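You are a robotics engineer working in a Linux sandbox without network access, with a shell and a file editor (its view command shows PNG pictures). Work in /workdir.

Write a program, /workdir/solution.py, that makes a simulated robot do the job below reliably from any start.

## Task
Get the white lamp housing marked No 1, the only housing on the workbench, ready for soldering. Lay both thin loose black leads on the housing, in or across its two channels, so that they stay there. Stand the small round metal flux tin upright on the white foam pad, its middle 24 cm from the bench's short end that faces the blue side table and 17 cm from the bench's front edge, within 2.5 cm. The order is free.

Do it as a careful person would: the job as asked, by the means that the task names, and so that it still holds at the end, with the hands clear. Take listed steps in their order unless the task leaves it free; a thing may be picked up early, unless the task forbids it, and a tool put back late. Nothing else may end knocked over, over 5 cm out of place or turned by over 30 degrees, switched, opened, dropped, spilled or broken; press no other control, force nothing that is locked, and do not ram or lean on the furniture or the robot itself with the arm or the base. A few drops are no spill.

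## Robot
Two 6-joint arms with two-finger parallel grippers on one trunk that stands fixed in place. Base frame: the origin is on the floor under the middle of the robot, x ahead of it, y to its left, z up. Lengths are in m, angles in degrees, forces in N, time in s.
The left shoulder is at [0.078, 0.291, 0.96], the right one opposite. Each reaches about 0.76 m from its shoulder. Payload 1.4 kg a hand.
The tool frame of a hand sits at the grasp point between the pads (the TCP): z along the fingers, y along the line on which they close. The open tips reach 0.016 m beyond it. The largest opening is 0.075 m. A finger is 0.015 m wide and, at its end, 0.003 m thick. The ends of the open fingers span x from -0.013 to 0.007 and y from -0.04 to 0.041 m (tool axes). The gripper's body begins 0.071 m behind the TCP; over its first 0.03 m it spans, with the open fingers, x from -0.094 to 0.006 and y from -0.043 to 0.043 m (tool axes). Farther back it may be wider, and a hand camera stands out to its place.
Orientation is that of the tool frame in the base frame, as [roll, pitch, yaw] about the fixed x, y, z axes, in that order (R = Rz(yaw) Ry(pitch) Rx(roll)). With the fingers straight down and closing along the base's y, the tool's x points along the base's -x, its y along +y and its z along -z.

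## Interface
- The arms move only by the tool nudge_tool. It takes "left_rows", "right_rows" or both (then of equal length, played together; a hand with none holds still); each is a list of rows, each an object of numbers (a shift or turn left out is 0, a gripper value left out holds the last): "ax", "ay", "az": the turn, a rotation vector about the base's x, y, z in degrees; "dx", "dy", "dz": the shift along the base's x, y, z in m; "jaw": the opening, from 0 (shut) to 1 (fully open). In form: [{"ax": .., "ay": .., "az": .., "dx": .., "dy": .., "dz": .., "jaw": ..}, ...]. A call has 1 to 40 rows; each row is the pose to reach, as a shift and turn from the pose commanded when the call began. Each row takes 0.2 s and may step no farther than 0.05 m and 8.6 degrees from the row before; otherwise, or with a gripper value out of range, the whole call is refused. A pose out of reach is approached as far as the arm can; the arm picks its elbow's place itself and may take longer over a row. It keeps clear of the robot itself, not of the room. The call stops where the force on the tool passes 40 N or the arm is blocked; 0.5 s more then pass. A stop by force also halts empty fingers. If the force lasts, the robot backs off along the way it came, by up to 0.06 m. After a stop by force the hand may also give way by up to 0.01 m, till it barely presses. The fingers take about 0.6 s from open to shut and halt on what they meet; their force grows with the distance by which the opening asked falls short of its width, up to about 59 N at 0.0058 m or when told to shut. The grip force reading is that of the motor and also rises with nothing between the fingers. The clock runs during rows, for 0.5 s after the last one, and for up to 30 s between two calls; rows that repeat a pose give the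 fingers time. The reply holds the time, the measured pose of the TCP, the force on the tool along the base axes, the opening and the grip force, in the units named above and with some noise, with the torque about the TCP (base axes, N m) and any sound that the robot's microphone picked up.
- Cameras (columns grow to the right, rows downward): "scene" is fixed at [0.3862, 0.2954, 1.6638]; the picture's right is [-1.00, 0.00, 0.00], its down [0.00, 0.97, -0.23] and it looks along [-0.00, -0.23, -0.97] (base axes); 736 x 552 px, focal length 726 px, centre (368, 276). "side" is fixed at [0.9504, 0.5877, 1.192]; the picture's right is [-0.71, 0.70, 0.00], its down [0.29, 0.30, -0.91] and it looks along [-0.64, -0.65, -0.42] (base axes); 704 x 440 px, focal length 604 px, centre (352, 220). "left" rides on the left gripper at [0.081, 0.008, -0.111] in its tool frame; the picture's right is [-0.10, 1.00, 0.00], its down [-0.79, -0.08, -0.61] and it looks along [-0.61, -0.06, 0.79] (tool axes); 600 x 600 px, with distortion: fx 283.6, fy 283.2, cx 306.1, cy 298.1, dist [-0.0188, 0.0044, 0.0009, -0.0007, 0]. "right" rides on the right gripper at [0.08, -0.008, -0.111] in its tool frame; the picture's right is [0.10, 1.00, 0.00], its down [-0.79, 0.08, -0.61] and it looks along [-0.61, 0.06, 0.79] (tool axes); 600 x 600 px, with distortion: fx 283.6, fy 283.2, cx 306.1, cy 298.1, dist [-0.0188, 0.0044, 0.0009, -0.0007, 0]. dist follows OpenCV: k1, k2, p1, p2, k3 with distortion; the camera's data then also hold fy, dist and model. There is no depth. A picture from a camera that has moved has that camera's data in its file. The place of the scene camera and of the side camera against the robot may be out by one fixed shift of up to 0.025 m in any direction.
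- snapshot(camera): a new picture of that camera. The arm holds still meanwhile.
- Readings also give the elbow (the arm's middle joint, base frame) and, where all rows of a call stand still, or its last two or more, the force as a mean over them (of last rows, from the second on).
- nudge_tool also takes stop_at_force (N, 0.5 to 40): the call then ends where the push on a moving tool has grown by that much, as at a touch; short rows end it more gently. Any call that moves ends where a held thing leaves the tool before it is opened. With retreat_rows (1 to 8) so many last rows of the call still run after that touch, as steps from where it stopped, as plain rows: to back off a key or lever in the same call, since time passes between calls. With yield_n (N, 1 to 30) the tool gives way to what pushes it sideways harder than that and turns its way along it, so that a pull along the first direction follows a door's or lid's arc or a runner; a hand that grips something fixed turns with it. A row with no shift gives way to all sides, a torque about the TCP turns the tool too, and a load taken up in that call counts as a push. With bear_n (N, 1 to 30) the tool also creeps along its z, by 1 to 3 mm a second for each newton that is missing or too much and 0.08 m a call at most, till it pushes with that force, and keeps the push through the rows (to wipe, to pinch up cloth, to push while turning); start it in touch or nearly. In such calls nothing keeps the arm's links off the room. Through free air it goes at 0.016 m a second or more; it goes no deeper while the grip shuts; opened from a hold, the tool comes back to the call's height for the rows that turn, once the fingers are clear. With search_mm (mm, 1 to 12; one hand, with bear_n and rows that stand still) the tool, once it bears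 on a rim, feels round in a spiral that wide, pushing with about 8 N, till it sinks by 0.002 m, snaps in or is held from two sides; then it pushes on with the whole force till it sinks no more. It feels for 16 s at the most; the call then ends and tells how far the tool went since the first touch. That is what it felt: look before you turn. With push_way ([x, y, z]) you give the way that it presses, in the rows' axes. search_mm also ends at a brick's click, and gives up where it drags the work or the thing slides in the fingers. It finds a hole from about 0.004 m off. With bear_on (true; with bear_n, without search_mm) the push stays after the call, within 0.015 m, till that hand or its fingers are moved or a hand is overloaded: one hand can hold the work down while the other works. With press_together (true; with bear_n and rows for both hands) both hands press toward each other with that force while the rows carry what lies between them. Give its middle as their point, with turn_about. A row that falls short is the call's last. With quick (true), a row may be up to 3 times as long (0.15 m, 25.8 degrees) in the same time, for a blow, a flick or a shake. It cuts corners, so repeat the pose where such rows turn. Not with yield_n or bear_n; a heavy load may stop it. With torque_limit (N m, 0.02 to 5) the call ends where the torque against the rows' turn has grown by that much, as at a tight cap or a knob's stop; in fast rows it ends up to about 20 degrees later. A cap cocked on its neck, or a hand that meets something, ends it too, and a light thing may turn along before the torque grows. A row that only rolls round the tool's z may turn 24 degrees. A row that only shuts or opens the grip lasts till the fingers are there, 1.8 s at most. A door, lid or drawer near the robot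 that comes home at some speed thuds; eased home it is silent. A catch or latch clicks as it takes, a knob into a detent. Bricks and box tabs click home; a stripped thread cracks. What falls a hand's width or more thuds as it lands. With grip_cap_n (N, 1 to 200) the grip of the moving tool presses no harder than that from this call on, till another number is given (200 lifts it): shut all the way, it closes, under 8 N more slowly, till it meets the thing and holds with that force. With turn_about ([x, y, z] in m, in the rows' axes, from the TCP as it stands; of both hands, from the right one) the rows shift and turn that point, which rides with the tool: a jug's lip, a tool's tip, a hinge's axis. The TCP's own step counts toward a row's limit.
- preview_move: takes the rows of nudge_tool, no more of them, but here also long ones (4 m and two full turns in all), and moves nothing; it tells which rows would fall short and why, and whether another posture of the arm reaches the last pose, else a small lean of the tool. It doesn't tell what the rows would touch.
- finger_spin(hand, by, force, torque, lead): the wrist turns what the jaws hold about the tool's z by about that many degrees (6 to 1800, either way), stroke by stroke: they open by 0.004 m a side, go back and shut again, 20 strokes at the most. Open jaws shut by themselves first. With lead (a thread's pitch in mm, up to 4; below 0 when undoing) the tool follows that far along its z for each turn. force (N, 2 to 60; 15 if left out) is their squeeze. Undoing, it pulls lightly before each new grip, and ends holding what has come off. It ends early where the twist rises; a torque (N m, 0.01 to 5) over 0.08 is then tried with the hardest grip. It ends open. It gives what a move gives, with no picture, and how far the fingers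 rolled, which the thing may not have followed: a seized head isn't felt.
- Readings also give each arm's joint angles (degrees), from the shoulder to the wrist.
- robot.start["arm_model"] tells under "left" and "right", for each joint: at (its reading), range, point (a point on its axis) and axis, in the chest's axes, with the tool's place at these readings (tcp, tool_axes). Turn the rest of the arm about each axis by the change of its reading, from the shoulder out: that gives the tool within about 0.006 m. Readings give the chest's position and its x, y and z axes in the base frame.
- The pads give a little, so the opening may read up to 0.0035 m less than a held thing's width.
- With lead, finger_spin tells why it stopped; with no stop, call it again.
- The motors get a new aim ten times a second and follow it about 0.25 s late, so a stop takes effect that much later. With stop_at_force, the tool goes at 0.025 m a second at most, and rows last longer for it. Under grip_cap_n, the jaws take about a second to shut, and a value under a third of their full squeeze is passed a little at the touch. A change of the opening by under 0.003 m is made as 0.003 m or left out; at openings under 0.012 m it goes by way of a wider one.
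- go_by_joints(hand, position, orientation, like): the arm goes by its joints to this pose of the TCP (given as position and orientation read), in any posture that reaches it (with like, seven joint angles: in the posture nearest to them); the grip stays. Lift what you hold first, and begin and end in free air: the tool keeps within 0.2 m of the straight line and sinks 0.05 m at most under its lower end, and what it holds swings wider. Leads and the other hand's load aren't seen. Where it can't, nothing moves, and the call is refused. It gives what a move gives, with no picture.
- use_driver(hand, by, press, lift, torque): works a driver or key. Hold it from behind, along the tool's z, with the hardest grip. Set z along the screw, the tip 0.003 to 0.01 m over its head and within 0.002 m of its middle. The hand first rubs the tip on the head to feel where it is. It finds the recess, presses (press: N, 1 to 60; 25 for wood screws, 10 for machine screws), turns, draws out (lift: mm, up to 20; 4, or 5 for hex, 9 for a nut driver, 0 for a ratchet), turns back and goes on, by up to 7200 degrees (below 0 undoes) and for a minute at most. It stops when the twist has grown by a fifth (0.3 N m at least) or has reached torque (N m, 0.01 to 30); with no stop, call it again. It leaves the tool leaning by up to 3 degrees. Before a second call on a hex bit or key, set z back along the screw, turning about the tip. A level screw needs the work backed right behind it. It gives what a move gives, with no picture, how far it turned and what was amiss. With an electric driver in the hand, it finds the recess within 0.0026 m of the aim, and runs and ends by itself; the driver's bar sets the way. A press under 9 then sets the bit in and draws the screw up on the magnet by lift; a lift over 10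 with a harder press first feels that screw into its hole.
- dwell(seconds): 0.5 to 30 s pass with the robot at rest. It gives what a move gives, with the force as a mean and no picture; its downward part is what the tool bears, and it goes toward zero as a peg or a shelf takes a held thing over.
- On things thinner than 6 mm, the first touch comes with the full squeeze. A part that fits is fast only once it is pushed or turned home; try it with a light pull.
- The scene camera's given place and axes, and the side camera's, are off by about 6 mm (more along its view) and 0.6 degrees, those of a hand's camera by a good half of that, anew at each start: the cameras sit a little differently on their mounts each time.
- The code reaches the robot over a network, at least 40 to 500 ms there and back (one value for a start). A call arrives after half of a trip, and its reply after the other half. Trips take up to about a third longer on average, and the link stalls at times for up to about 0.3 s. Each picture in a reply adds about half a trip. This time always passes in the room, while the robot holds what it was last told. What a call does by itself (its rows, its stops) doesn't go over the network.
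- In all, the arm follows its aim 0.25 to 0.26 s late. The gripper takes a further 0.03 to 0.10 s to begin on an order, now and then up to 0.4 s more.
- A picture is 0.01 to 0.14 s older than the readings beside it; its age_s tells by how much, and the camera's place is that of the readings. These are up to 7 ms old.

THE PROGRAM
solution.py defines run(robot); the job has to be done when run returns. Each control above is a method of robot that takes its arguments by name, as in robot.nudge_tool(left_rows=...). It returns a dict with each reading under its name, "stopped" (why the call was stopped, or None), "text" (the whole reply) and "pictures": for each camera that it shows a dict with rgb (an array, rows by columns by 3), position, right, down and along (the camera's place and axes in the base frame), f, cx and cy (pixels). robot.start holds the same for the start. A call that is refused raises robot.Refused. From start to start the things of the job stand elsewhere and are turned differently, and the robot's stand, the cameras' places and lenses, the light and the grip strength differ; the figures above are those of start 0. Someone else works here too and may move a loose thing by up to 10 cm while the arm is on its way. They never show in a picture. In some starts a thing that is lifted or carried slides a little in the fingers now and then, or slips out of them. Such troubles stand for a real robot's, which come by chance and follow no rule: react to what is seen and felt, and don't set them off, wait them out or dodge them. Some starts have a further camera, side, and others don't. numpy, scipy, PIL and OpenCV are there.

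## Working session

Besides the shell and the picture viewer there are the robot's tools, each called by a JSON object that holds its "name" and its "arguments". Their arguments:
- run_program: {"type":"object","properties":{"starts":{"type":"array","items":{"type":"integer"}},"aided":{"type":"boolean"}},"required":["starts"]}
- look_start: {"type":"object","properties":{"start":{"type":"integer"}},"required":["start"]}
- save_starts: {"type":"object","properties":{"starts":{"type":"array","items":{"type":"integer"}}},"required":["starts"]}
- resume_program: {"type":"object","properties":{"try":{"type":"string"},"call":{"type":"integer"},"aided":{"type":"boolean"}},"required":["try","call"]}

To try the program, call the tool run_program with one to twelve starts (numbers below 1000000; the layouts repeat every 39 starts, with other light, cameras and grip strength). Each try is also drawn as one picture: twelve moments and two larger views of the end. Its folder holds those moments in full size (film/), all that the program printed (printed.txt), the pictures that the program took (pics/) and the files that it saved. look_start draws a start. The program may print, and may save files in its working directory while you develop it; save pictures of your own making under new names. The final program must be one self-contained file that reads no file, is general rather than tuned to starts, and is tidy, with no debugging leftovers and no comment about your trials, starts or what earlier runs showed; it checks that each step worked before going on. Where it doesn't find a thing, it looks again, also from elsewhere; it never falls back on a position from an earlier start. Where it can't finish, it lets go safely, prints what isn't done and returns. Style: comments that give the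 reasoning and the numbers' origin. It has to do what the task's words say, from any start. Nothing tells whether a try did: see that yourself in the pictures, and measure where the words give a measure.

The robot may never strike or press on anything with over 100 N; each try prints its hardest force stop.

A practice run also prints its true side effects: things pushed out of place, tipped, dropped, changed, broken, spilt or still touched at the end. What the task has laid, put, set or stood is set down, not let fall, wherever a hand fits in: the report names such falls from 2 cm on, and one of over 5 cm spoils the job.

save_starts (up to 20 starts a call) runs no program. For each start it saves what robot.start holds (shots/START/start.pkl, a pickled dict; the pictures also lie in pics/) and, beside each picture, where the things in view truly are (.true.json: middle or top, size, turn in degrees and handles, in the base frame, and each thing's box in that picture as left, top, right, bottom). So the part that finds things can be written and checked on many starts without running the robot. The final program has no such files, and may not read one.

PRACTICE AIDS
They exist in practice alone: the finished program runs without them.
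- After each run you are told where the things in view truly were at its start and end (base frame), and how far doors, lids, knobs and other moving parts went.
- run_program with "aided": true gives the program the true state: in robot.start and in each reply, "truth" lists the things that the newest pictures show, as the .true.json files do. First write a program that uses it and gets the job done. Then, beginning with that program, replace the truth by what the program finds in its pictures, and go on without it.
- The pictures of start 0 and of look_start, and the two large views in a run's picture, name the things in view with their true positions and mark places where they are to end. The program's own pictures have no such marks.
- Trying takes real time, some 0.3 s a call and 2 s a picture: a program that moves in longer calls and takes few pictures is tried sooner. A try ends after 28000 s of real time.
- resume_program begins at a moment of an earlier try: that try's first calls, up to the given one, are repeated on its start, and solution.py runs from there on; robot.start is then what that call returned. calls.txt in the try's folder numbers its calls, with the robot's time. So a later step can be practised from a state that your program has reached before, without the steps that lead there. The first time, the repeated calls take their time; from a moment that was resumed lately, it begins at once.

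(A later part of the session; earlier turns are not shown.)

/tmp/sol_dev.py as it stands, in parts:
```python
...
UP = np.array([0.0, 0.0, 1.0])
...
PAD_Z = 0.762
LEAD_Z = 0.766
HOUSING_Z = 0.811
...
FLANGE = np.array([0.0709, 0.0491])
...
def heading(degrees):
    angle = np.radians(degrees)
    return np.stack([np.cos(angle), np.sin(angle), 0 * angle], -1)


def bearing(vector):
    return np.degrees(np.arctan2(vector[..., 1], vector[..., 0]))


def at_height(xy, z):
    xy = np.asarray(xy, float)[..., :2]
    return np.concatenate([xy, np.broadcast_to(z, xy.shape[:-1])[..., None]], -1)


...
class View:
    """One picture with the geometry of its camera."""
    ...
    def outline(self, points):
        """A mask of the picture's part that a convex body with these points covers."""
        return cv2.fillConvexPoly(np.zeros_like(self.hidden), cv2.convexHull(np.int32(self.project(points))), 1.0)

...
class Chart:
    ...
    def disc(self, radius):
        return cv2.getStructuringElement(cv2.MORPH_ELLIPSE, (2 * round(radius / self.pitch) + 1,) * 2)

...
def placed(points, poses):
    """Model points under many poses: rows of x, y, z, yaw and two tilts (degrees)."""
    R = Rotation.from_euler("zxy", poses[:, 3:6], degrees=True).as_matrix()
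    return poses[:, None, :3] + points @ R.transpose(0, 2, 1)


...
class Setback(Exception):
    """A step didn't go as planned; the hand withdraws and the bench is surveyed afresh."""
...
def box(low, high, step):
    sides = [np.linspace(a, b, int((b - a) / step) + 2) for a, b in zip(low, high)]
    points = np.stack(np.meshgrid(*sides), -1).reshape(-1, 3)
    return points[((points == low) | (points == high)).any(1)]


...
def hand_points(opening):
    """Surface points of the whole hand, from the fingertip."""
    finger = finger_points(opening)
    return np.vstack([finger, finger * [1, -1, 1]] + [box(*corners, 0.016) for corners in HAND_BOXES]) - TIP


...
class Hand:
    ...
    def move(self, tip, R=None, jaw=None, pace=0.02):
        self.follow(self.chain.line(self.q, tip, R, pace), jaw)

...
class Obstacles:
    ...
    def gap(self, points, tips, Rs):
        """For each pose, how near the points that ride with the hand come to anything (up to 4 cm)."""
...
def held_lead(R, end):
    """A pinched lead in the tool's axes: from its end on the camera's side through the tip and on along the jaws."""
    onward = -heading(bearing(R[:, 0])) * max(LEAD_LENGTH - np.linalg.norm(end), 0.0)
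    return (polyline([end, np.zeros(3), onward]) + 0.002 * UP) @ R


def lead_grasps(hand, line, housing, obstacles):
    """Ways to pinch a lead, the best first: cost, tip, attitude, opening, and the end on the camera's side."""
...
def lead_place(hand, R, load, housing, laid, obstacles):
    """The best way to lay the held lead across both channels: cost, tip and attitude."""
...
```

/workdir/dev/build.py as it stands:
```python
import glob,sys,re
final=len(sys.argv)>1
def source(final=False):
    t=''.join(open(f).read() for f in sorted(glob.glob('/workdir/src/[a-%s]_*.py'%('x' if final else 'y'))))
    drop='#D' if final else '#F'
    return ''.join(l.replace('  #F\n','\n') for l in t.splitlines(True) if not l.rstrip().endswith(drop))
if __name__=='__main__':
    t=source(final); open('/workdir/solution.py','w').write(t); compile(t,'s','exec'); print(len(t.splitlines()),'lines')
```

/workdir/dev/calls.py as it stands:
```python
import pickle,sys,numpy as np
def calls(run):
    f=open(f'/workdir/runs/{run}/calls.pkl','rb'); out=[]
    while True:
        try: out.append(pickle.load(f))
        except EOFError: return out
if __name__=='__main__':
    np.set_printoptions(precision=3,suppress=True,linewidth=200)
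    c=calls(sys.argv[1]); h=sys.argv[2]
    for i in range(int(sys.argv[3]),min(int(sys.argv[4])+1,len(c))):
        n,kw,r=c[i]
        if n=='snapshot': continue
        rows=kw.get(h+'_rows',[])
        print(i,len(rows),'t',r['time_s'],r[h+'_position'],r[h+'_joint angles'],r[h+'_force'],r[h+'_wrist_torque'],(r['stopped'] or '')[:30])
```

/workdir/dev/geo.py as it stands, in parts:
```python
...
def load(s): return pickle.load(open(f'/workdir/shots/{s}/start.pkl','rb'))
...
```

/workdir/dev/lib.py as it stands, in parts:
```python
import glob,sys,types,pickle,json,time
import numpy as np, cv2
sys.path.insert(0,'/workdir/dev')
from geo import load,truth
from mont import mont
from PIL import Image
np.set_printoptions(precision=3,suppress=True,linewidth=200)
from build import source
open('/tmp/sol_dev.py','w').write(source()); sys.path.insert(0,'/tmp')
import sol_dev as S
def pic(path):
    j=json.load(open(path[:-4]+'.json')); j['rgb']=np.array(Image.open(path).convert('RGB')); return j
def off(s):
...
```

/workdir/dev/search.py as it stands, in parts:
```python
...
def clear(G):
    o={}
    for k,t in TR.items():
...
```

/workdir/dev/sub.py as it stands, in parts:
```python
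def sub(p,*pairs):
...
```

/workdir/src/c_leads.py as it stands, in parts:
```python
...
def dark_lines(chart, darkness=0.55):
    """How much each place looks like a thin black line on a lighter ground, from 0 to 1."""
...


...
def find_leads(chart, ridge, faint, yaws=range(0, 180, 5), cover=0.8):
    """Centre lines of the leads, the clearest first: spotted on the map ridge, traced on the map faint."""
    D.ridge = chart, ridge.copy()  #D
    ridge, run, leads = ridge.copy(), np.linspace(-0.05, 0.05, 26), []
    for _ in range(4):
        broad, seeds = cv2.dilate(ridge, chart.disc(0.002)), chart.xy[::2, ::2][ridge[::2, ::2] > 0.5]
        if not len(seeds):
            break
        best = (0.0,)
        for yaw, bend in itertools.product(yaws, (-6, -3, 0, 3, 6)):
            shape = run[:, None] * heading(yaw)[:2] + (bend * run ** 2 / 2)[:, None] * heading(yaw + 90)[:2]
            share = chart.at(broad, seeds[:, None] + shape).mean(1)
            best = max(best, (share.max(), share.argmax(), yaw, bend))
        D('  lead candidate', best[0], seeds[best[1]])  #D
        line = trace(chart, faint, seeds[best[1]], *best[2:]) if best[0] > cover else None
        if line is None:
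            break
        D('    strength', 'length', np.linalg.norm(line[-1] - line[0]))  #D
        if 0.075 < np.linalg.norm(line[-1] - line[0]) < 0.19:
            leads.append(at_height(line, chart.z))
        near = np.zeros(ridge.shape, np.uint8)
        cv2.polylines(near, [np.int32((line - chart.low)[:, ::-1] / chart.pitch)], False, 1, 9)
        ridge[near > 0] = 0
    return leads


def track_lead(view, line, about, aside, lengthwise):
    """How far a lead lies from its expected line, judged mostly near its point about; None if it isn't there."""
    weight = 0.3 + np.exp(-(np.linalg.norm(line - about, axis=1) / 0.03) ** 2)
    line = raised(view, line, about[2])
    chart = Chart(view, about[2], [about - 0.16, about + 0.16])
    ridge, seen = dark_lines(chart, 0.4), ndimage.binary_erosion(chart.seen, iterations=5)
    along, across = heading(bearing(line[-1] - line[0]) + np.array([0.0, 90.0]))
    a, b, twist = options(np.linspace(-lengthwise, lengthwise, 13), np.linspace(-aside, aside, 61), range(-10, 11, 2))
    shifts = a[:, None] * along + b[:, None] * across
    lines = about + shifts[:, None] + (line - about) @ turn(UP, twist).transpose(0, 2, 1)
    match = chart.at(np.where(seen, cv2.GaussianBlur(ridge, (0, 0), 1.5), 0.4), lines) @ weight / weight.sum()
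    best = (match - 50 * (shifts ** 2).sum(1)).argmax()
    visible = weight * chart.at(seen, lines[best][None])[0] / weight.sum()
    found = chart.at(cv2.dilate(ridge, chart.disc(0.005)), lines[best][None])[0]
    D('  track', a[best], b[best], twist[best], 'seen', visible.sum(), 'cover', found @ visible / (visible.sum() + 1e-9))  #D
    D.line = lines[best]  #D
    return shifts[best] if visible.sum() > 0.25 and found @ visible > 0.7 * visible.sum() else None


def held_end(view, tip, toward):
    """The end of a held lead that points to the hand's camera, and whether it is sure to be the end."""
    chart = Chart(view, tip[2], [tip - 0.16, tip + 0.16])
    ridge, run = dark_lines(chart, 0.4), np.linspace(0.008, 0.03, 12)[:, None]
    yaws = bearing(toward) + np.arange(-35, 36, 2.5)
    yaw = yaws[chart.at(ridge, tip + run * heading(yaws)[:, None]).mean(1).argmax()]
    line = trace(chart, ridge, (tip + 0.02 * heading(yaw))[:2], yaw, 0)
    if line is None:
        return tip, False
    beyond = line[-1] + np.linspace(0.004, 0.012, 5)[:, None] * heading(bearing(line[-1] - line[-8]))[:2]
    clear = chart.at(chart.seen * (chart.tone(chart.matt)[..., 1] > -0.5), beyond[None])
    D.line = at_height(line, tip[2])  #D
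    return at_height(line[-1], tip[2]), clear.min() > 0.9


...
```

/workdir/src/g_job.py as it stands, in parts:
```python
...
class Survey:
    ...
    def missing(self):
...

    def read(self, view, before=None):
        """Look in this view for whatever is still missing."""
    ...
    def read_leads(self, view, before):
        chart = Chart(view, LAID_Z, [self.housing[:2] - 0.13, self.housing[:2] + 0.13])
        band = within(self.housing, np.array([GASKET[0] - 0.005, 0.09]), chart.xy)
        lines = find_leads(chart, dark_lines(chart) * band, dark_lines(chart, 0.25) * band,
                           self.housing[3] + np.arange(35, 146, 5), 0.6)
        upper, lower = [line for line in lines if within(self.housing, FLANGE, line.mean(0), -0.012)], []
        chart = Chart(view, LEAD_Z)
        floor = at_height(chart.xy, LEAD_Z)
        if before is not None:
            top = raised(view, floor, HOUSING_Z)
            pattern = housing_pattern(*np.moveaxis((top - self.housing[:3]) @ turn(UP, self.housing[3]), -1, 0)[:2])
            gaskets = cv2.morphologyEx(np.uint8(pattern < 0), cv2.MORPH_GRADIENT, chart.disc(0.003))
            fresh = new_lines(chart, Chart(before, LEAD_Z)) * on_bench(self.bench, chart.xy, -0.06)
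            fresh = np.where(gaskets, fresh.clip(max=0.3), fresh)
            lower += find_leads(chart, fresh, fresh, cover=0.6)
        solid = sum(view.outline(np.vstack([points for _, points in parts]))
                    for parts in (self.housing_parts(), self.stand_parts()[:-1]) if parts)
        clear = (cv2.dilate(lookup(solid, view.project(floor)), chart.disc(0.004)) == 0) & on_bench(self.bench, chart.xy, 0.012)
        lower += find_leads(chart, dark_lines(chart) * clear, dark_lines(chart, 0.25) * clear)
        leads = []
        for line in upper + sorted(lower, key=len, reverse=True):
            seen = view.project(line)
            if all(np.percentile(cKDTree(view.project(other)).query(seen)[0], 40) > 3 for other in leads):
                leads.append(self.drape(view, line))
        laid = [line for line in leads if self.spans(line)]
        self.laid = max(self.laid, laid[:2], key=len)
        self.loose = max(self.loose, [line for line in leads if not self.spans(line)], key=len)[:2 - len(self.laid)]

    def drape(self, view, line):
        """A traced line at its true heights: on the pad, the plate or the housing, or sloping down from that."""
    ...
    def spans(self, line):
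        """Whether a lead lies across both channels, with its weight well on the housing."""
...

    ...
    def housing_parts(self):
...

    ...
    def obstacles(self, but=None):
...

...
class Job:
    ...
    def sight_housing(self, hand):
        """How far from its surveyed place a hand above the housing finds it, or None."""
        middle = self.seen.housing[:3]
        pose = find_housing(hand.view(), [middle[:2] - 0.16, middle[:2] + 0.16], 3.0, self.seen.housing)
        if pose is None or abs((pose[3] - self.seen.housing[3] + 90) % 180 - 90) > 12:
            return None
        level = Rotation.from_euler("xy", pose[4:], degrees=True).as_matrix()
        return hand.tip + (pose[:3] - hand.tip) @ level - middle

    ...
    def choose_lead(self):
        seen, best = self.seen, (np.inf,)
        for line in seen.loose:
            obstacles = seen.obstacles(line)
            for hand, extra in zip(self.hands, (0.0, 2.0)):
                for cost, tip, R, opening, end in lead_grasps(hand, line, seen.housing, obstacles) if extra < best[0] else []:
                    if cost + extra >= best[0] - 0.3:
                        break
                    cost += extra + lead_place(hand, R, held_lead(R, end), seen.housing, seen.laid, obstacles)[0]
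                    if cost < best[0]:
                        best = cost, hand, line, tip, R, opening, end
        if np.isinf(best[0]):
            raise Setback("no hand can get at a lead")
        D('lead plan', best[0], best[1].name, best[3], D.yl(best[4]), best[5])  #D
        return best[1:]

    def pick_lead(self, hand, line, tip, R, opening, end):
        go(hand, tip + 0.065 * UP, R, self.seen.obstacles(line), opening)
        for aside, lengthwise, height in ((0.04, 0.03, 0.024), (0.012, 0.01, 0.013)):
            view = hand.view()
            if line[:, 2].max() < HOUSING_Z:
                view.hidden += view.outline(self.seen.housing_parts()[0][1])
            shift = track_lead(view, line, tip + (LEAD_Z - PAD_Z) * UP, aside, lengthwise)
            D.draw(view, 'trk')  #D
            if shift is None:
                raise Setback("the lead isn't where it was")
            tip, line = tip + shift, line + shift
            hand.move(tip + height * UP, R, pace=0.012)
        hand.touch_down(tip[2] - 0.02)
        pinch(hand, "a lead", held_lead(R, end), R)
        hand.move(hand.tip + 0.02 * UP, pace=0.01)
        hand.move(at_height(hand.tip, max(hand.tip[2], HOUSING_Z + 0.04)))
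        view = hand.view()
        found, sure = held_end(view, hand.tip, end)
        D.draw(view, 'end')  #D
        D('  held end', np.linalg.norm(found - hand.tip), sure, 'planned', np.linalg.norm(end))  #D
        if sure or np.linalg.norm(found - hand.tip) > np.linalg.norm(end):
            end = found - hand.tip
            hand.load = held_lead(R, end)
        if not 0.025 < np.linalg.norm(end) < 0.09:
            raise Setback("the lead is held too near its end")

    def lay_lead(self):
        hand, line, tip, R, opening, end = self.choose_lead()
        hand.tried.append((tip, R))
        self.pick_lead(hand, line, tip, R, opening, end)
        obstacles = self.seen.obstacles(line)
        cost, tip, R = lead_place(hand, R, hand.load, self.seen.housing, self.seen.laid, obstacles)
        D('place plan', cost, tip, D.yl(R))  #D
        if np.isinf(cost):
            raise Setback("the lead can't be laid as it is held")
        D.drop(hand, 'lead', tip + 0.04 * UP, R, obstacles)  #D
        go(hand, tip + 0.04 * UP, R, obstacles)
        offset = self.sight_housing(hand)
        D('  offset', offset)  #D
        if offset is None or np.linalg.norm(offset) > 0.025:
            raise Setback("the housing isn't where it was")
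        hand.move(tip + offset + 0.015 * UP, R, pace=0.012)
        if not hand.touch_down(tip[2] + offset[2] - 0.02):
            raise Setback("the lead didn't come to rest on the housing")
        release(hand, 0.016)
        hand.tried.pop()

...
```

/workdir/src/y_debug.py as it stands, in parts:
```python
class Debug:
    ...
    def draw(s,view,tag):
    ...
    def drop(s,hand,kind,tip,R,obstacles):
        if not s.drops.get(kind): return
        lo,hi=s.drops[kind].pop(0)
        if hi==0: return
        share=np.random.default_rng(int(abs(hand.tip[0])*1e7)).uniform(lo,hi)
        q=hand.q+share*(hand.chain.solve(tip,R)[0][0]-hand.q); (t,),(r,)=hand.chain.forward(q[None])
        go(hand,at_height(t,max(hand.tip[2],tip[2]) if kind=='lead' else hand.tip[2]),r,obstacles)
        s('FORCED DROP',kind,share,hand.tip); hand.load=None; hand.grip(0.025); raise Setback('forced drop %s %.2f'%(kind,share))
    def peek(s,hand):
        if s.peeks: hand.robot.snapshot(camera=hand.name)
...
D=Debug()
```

View /workdir/view/b.png

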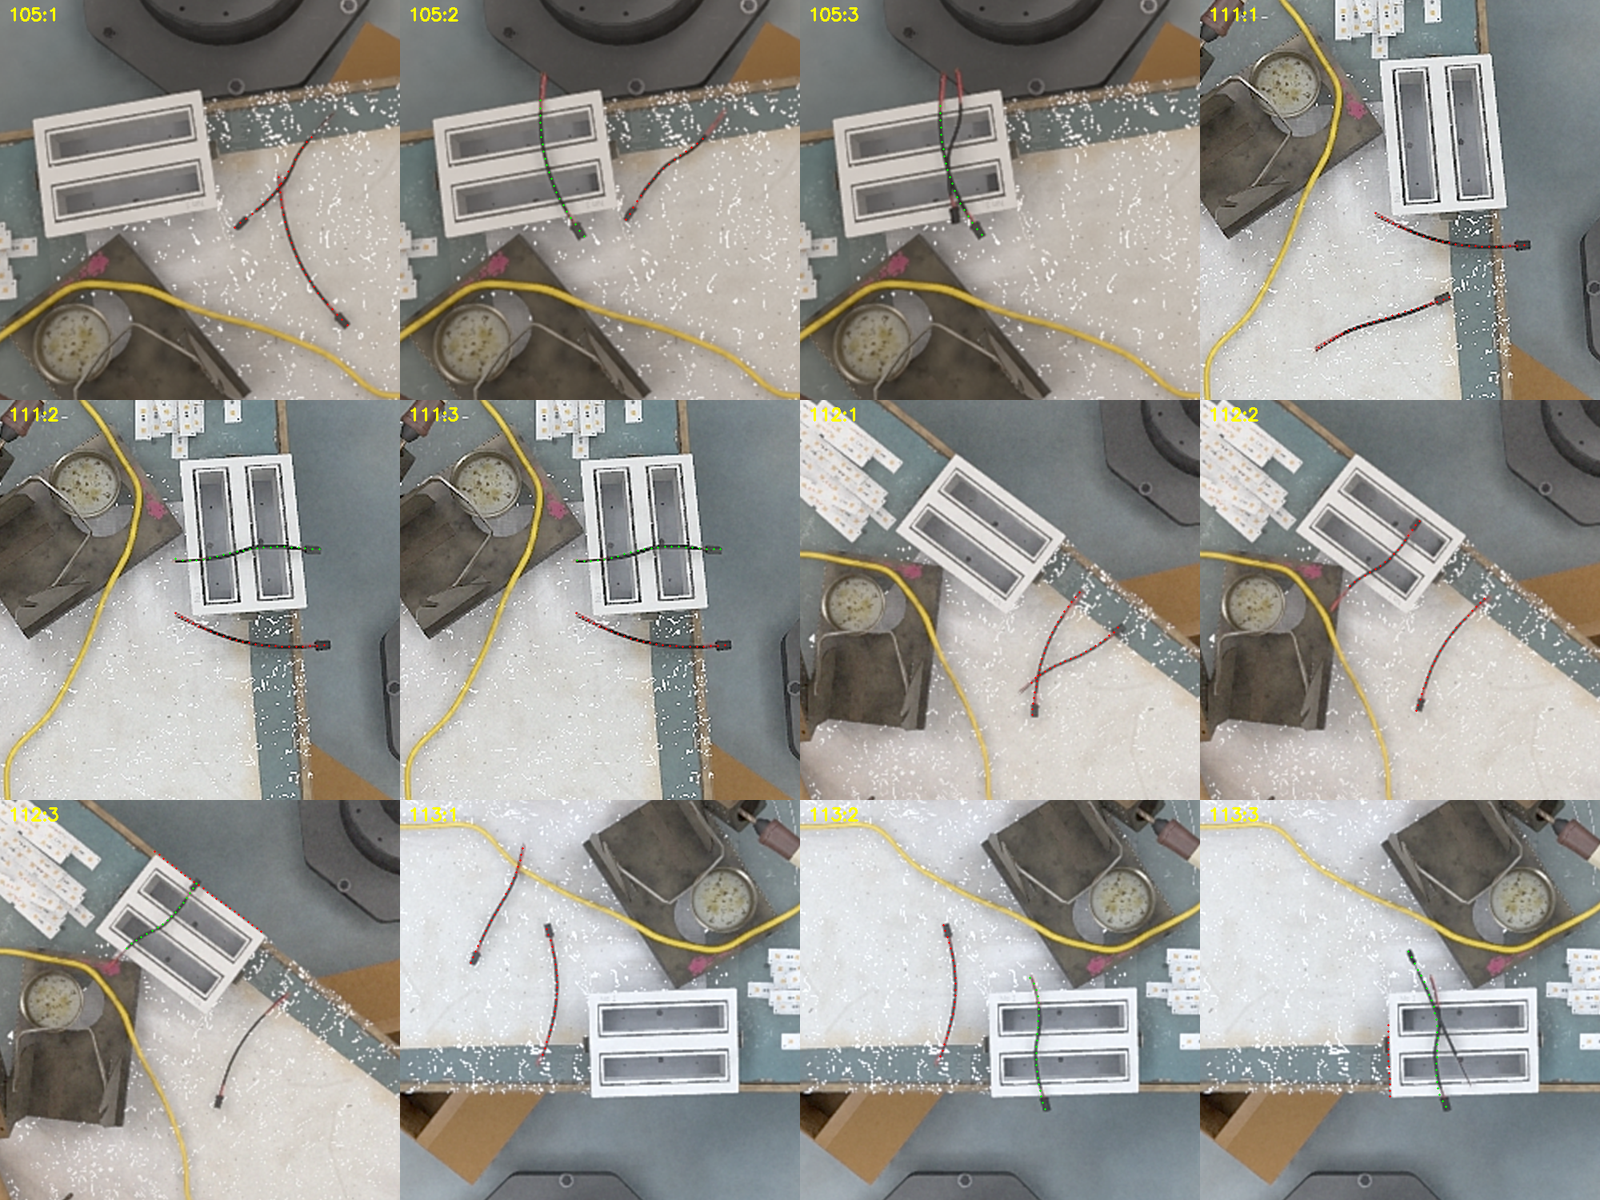

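View /workdir/view/a.png

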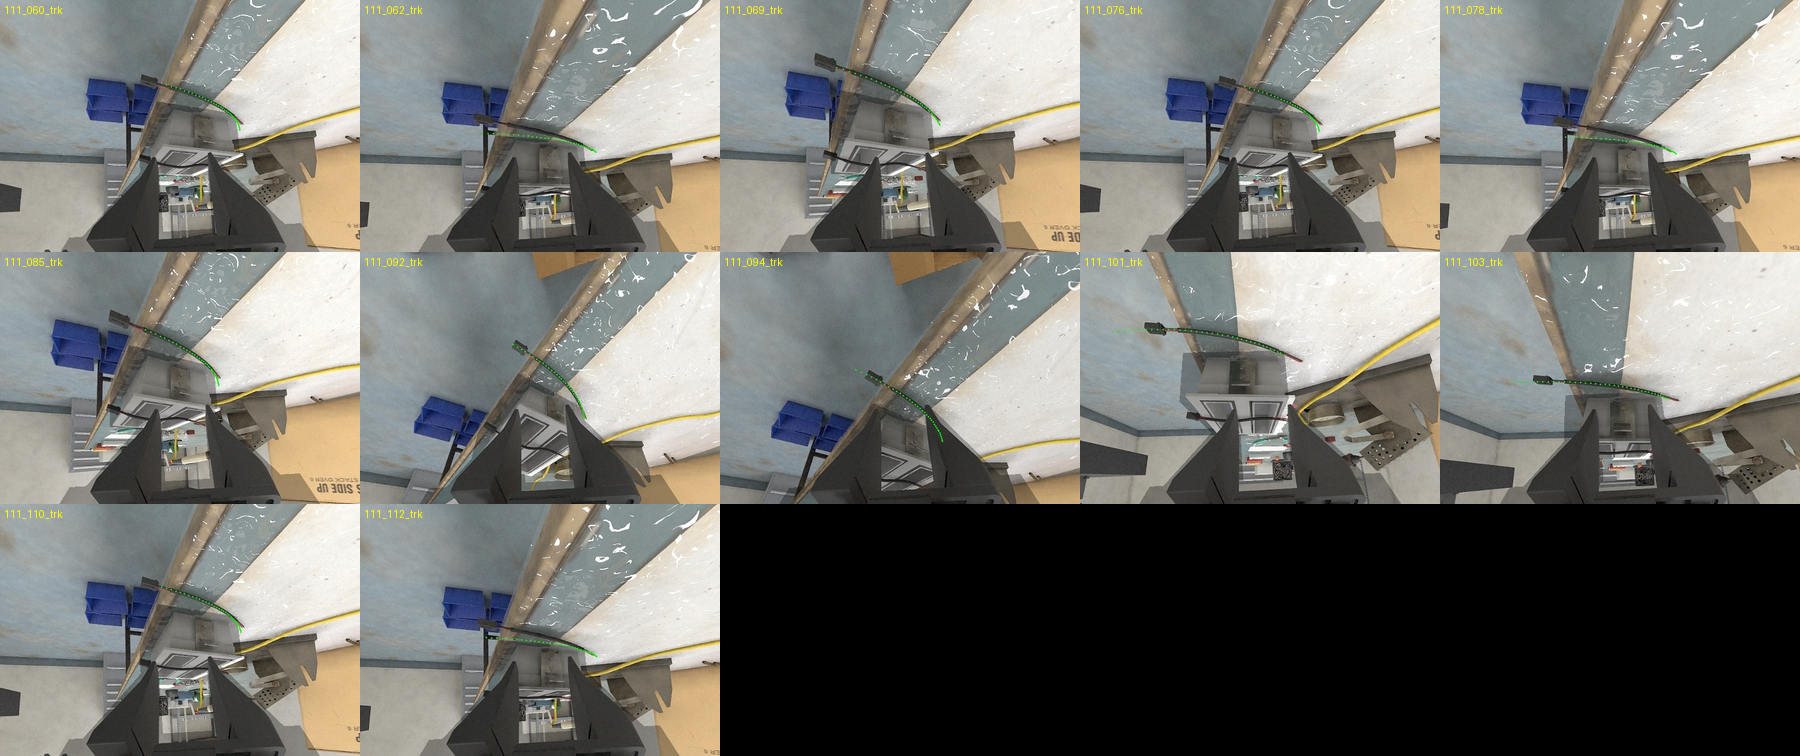

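```bash
cd /workdir && cat dev/sub.py && cat dev/plan.py | head -40 && cat dev/replay.py | head -50
```

```text
def sub(p,*pairs):
    p='/workdir/src/'+p; t=open(p).read()
    for a,b in zip(pairs[::2],pairs[1::2]):
        assert t.count(a)==1,(p,a,t.count(a)); t=t.replace(a,b)
    open(p,'w').write(t)
from lib import *
sh=pickle.load(open('/workdir/dev/shifts.pkl','rb'))
class R: pass
for s in map(int,sys.argv[1:]) if sys.argv[1:] else range(39):
    if s not in sh: continue
    r=R(); r.start=load(s); j=S.Job(r); t0=time.time()
    v=S.View(r.start['pictures']['scene'],np.array(sh[s])); j.seen.read(v); out=[s,off(s),j.seen.missing()]
    try:
        for k in range(len(j.seen.loose)):
            hand,line,tip,Rm,op,e=j.choose_lead(); ld=S.held_lead(Rm,e); ob=j.seen.obstacles(line)
            c,t2,R2=S.lead_place(hand,Rm,ld,j.seen.housing,j.seen.laid,ob)
            q=hand.chain.solve(np.array([tip,t2]),np.array([Rm,R2]))[0]
            out.append(f'{hand.name[0]}{S.D.yl(Rm)}>{S.D.yl(R2)[0]} e{q[0,2]:.0f},{q[1,2]:.0f} c{c:.1f}')
            j.seen.loose=[l for l in j.seen.loose if l is not line]; j.seen.laid.append(t2+ld@R2.T)
        for k in range(3):
            if j.seen.tin is None or j.seen.tin_stands(): break
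            side,Rm,spot,tu,hand=j.choose_pinch(j.seen.obstacles(j.seen.tin))
            out.append(f'T{hand.name[0]}{side:.0f}{S.D.yl(Rm)}>{S.D.yl(tu)[0]} {(spot[:2]-j.seen.goal()).round(2)}'); j.seen.tin=spot
    except S.Setback as e: out.append(e)
    print(*out,'%.0fs'%(time.time()-t0),flush=True)
from lib import *
from calls import calls
import re,os
class FakeRobot: pass
def shots(run):
    """yield n, camera, picture, hand (state at the time), following log lines"""
    c=calls(run); d=f'/workdir/runs/{run}'
    fs=[f for f in sorted(glob.glob(d+'/pics/*.png')) if '/000_' not in f]
    L=open(d+'/log.txt').read().splitlines()
    r=FakeRobot(); r.start=c[0][2]; H={h:S.Hand(r,h) for h in('left','right')}
    for l in L:
        if l.startswith('mount'): H[l.split()[1]].mount=vec(l)
    k=0
    for n,(name,kw,rep) in enumerate(c):
        if name=='nudge_tool':
            for h in H:
                if h+'_rows' in kw: H[h].note(rep)
        if name=='snapshot':
            cam=kw['camera']; f=fs[k]; k+=1; assert cam in f
            i=L.index(f'    pic #{n} {cam}'); j=i+1
            while j<len(L) and not L[j].startswith(('    pic','      #')): j+=1
            def get(f=f,p=rep['pictures'][cam]): return {**p,'rgb':np.array(Image.open(f).convert('RGB'))}
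            yield n,cam,get,H.get(cam),L[i+1:j]
def vec(l,k=0): return np.array([float(x) for x in re.findall(r'\[([^\]]*)\]',l)[k].split()])
```

```bash
cd /workdir && cp -r src src_v3 && python3 - <<'E'
import sys; sys.path.insert(0,'dev')
from sub import sub
sub('g_job.py',
"""            fresh = np.where(gaskets, fresh.clip(max=0.3), fresh)
""",
"""            thin = cv2.dilate(dark_lines(chart, 0.25), chart.disc(0.002)) > 0.3
            fresh = np.where(thin & (gaskets == 0), fresh, fresh.clip(max=0.3))
""",
"""        self.loose = max(self.loose, [line for line in leads if not self.spans(line)], key=len)[:2 - len(self.laid)]
""",
"""        loose = max(self.loose, [line for line in leads if not self.spans(line)], key=len)
        self.loose = loose[:3] if len(self.laid) < 2 else []
""",
"""        for aside, lengthwise, height in ((0.04, 0.03, 0.024), (0.012, 0.01, 0.013)):
            view = hand.view()
            if line[:, 2].max() < HOUSING_Z:
                view.hidden += view.outline(self.seen.housing_parts()[0][1])
            shift = track_lead(view, line, tip + (LEAD_Z - PAD_Z) * UP, aside, lengthwise)
            D.draw(view, 'trk')  #D
            if shift is None:
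                raise Setback("the lead isn't where it was")
            tip, line = tip + shift, line + shift
            hand.move(tip + height * UP, R, pace=0.012)
""",
"""        top = placed(box(np.r_[-FLANGE, -0.002], np.r_[FLANGE, 0.0], 0.1), self.seen.housing[None])[0]
        for aside, lengthwise, height in ((0.04, 0.03, 0.024), (0.012, 0.01, 0.013)):
            view = hand.view()
            if line[:, 2].max() < HOUSING_Z:
                view.hidden += view.outline(top)
            shift = track_lead(view, line, tip + (LEAD_Z - PAD_Z) * UP, aside, lengthwise)
            D.draw(view, 'trk')  #D
            if shift is not None:
                tip, line, top = tip + shift, line + shift, top + shift
            elif aside > 0.02:
                raise Setback("the lead isn't where it was")
            hand.move(tip + height * UP, R, pace=0.012)
""",
"""        found, sure = held_end(view, hand.tip, end)
        D.draw(view, 'end')  #D
        D('  held end', np.linalg.norm(found - hand.tip), sure, 'planned', np.linalg.norm(end))  #D
        if sure or np.linalg.norm(found - hand.tip) > np.linalg.norm(end):
            end = found - hand.tip
""",
"""        found = held_end(view, hand.tip, end)
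        D.draw(view, 'end')  #D
        D('  held end', 0 if found is None else np.linalg.norm(found - hand.tip), found is not None, 'planned', np.linalg.norm(end))  #D
        if found is not None:
            end = found - hand.tip
""",
"""            for hand, extra in zip(self.hands, (0.0, 2.0)):
""",
"""            failures = sum(cKDTree(line).query(tip)[0] < 0.012 for hand in self.hands for tip, _ in hand.tried)
            for hand, extra in zip(self.hands, 4.0 * failures + np.array([0.0, 2.0])):
""")
sub('c_leads.py',
'''    """The end of a held lead that points to the hand's camera, and whether it is sure to be the end."""''',
'''    """The end of a held lead on the side of the hand's camera; None unless it stands out against the pad."""''',
"""        return tip, False
""","""        return None
""",
"""    return at_height(line[-1], tip[2]), clear.min() > 0.9
""","""    return at_height(line[-1], tip[2]) if clear.min() > 0.9 else None
""",
"found @ visible > 0.7 * visible.sum()","found @ visible > 0.55 * visible.sum()",
"""        ridge[near > 0] = 0
""","""        ridge[near > 0] = ridge[near > 0].clip(max=0.4)
""")
sub('y_debug.py',"at_height(t,max(hand.tip[2],tip[2]) if kind=='lead' else hand.tip[2])","at_height(t,max(hand.tip[2],tip[2]) if kind=='lead' else s.level(hand,t,r,obstacles))",
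"    def peek(s,hand):","""    def level(s,hand,t,r,obstacles):
        pts=np.vstack([hand_points(hand.opening),hand.load]); zs=np.arange(0.80,0.95,0.01)
        g=obstacles.gap(pts,at_height(np.tile(t,(len(zs),1)),zs),np.tile(r,(len(zs),1,1)))
        bad=np.flatnonzero(g<0.018); return zs[min(bad[-1]+1,len(zs)-1)] if len(bad) else zs[0]
    def peek(s,hand):""")
E
python3 dev/build.py && python3 dev/resurvey.py '017_*' 
cat > dev/near.py <<'E'
# plannability of leads dropped beside the housing
from lib import *
sh=pickle.load(open('/workdir/dev/shifts.pkl','rb'))
class R: pass
rng=np.random.default_rng(1)
for s in map(int,sys.argv[1:]):
    r=R(); r.start=load(s); j=S.Job(r); t0=time.time()
    v=S.View(r.start['pictures']['scene'],np.array(sh[s])); j.seen.read(v); out=[s]
    if j.seen.missing(): continue
    H=j.seen.housing; a=S.heading(H[3]); a=a*np.sign(a[1]); b=np.cross(a,S.UP)
    for d in (0.0,0.01,0.02,0.03,0.045):
        yaw=S.bearing(b)+rng.uniform(-12,12); mid=S.at_height(H[:3]+a*(S.FLANGE[0]+d)+b*rng.uniform(0,0.03),S.LEAD_Z)
        line=mid+np.arange(-0.07,0.071,0.002)[:,None]*S.heading(yaw)
        j.seen.loose=[line]; j.seen.laid=[]
        ob=j.seen.obstacles(line); res=[]
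        for hand in j.hands:
            g=S.lead_grasps(hand,line,H,ob)
            res.append('-' if not g else '%.0f/%.0f'%(g[0][0],1000*np.linalg.norm(g[0][4])))
        try: j.choose_lead(); ok='ok'
        except S.Setback: ok='NO'
        out.append(f'| {d*1000:.0f}: {res[0]} {res[1]} {ok}')
    print(*out,'%.0fs'%(time.time()-t0),flush=True)
E
cd dev && python3 near.py 1 2 3 5 7 8 9 15 17 21 24 28
```

```text
1273 lines
017_start105 0+2(139,z0)(126,z0) 0+2(139,z0)(102,z0) 1+1(100,z0) 1+0 1+0 1+0 1+0 1+1(90,z0) 1+0 1+0 1+1(90,z0) 1+1(90,z0) 3.7s
017_start110 0+2(142,z0)(126,z0) 1+1(126,z0) 2+0 2+0 2+0 3.7s
017_start111 0+2(142,z0)(130,z0) 0+2(143,z0)(130,z0) 1+1(143,z0) 1+1(143,z0) 1+1(143,z0) 1+1(143,z0) 1+1(143,z0) 1+1(143,z0) 1+1(143,z0) 1+1(143,z0) 1+1(143,z0) 1+1(143,z0) 1+1(143,z0) 3.9s
017_start112 0+2(137,z0)(126,z0) 0+2(133,z0)(118,z0) 0+2(97,z49)(138,z0) 1+2(137,z0)(98,z0) 1+2(137,z0)(98,z0) 1+2(137,z0)(98,z0) 1+2(138,z0)(108,z49) 1+2(137,z0)(100,z0) 1+2(137,z0)(98,z0) 1+2(137,z0)(108,z49) 1+2(138,z0)(98,z0) 1+2(136,z0)(98,z0) 2.7s
017_start113 0+2(138,z0)(127,z0) 0+2(131,z0)(127,z0) 1+1(133,z0) 1+0 1+0 1+0 1+0 1+0 1+0 1+0 1+0 1+1(121,z49) 2.7s
017_start28 0+2(143,z0)(128,z0) 1+1(143,z0) 2+0 2+0 2+0 2.6s
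1 | 0: 12/106 15/106 ok | 10: 11/106 14/106 ok | 20: 13/106 19/106 ok | 30: 6/106 10/106 ok | 45: 1/70 1/70 ok 12s
2 | 0: - 17/106 ok | 10: - 15/94 ok | 20: - 18/106 ok | 30: 7/34 7/34 ok | 45: 1/58 1/58 ok 10s
3 | 0: 16/106 19/106 ok | 10: 9/106 13/106 ok | 20: 6/106 11/106 ok | 30: 10/106 12/82 ok | 45: 1/70 1/58 ok 13s
5 | 0: 19/106 19/106 ok | 10: 9/106 13/106 ok | 20: 6/106 11/106 ok | 30: 6/34 6/34 ok | 45: 1/70 1/70 ok 12s
7 | 0: 9/106 12/106 ok | 10: 13/34 17/106 ok | 20: 9/34 13/106 ok | 30: 5/106 13/58 ok | 45: 1/58 1/58 ok 13s
8 | 0: 16/106 18/82 ok | 10: 14/106 21/82 ok | 20: 15/34 22/106 ok | 30: 9/106 11/94 ok | 45: 1/82 4/70 ok 11s
9 | 0: 16/34 - ok | 10: 16/106 - ok | 20: 14/106 - ok | 30: 8/46 12/34 ok | 45: 1/82 10/58 ok 10s
15 | 0: 15/94 - ok | 10: 17/46 - ok | 20: 18/34 - ok | 30: 7/106 - ok | 45: 1/82 11/34 ok 14s
17 | 0: 17/106 17/106 ok | 10: 13/34 17/106 ok | 20: 14/34 19/106 ok | 30: 8/106 10/106 ok | 45: 1/70 1/58 ok 15s
24 | 0: 20/106 - ok | 10: 20/34 - ok | 20: 19/34 - ok | 30: 7/34 9/34 ok | 45: 1/70 5/34 ok 10s
28 | 0: 14/106 17/106 ok | 10: 10/106 13/106 ok | 20: 11/34 16/106 ok | 30: 11/106 13/58 ok | 45: 1/82 2/82 ok 13s
```

```bash
cd /workdir && python3 dev/resurvey.py '017_start112,017_start113,017_start105' 3,6,7,11
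```

```text
017_start105 0+2(139,z0)(126,z0) 0+2(139,z0)(102,z0) 1+1(100,z0) 1+0 1+0 1+0 1+0 1+1(90,z0) 1+0 1+0 1+1(90,z0) 1+1(90,z0) 2.7s
017_start112 0+2(137,z0)(126,z0) 0+2(133,z0)(118,z0) 0+2(97,z49)(138,z0) 1+2(137,z0)(98,z0) 1+2(137,z0)(98,z0) 1+2(137,z0)(98,z0) 1+2(138,z0)(108,z49) 1+2(137,z0)(100,z0) 1+2(137,z0)(98,z0) 1+2(137,z0)(108,z49) 1+2(138,z0)(98,z0) 1+2(136,z0)(98,z0) 2.7s
017_start113 0+2(138,z0)(127,z0) 0+2(131,z0)(127,z0) 1+1(133,z0) 1+0 1+0 1+0 1+0 1+0 1+0 1+0 1+0 1+1(121,z49) 2.8s
```

View /workdir/view/a.png

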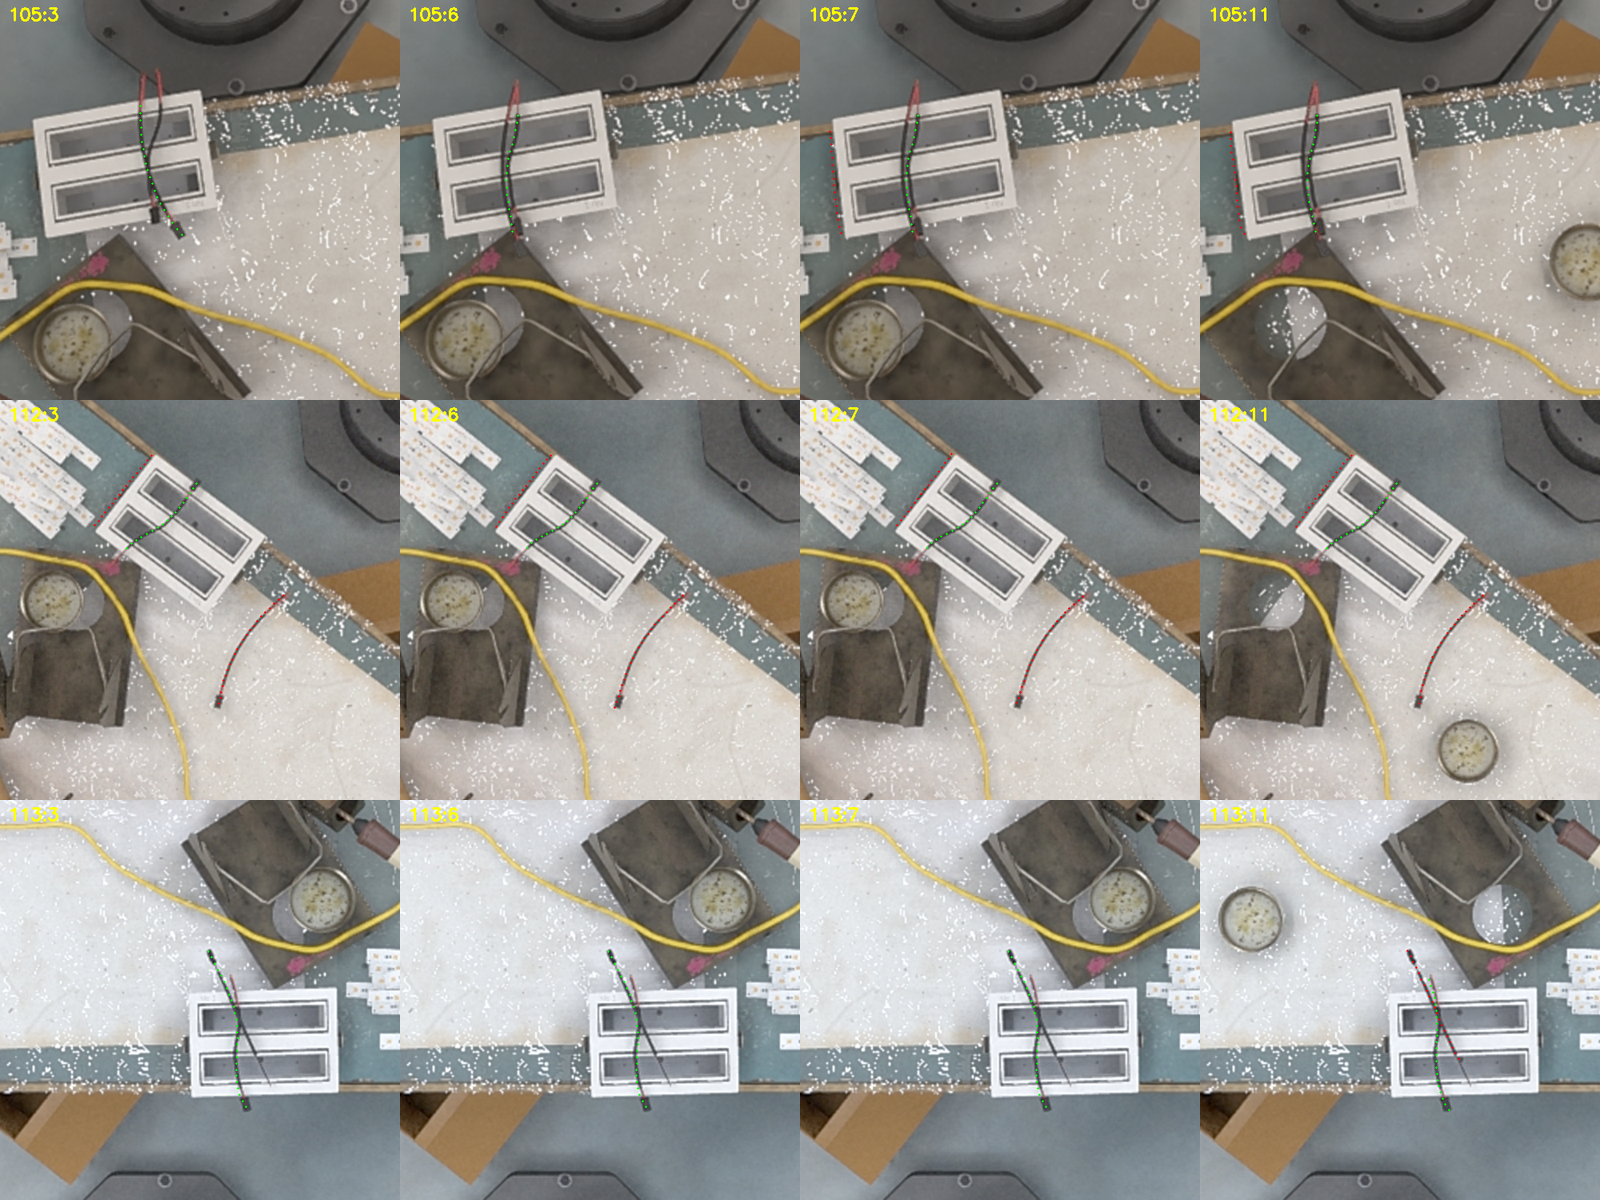

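```bash
cd /workdir && python3 - <<'E'
import sys; sys.path.insert(0,'dev')
from sub import sub
sub('g_job.py',
"gaskets = cv2.morphologyEx(np.uint8(pattern < 0), cv2.MORPH_GRADIENT, chart.disc(0.003))","edges = cv2.morphologyEx(np.uint8(pattern == 0), cv2.MORPH_GRADIENT, chart.disc(0.004))",
"(gaskets == 0)","(edges == 0)",
"cost += extra + lead_place(hand, R, held_lead(R, end), seen.housing, seen.laid, obstacles)[0]",
"cost += extra + min(10, lead_place(hand, R, held_lead(R, end), seen.housing, seen.laid, obstacles)[0])",
"""        if np.isinf(cost):
            raise Setback("the lead can't be laid as it is held")""","""        if cost > 5 + 1.5 * len(hand.tried):
            raise Setback("the lead can't be laid well as it is held")""")
E
python3 dev/build.py && python3 dev/resurvey.py '017_*,016_start104,016_start105'; grep -h "place plan" runs/016*/log.txt runs/017*/log.txt | awk '{printf "%s ",$3}'; cd dev; python3 plan.py 2>&1 | cut -c1-170
```

```text
1273 lines
016_start104 0+2(138,z0)(128,z0) 0+2(146,z0)(128,z0) 1+1(116,z0) 2+0 2+0 3.9s
016_start105 0+2(137,z0)(124,z0) 1+1(139,z0) 1+1(104,z0) 1+1(107,z49) 1+1(107,z49) 3.7s
017_start105 0+2(139,z0)(126,z0) 0+2(139,z0)(102,z0) 1+1(100,z0) 1+0 1+1(88,z0) 1+1(88,z0) 1+1(92,z0) 1+1(92,z0) 1+1(88,z0) 1+1(92,z0) 2+0 1+1(84,z0) 3.1s
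017_start110 0+2(142,z0)(126,z0) 1+1(126,z0) 2+0 2+0 2+0 5.2s
017_start111 0+2(142,z0)(130,z0) 0+2(143,z0)(130,z0) 1+1(143,z0) 1+1(143,z0) 1+1(143,z0) 1+1(143,z0) 1+1(143,z0) 1+1(143,z0) 1+1(143,z0) 1+1(143,z0) 1+1(143,z0) 1+1(143,z0) 1+1(143,z0) 4.0s
017_start112 0+2(137,z0)(126,z0) 0+2(133,z0)(118,z0) 0+2(97,z49)(138,z0) 1+1(137,z0) 1+1(137,z0) 1+1(137,z0) 1+1(138,z0) 1+1(137,z0) 1+1(137,z0) 1+1(137,z0) 1+1(138,z0) 1+1(136,z0) 5.2s
017_start113 0+2(138,z0)(127,z0) 0+2(131,z0)(127,z0) 1+1(133,z0) 1+0 1+0 1+0 1+0 1+0 1+0 1+0 1+0 1+1(121,z49) 3.5s
017_start28 0+2(143,z0)(128,z0) 1+1(143,z0) 2+0 2+0 2+0 3.6s
[0.4859 [0.4871 [0.491 [0.4797 [0.4861 [0.4732 [0.3894 [0.3876 [0.4389 [0.4405 [0.465 [0.4342 [0.436 [0.4369 [0.4327 [0.3982 [0.4394 [0.4367 [0.4358 [0.4253 [0.4375 [0.4386 [0.4333 [0.4234 [0.4333 [0.3994 [0.3982 0.3763 0.573 1.21e-31 1.261 0.3 5.359e-32 0.3 0.3 0.4666 0.5351 0.3648 0.8406 0.4265 0.6924 0.3 0.6944 
Still running in the background as job /tmp/bash_jobs.1000/10c38a2ffee9 (pid 5097).
```

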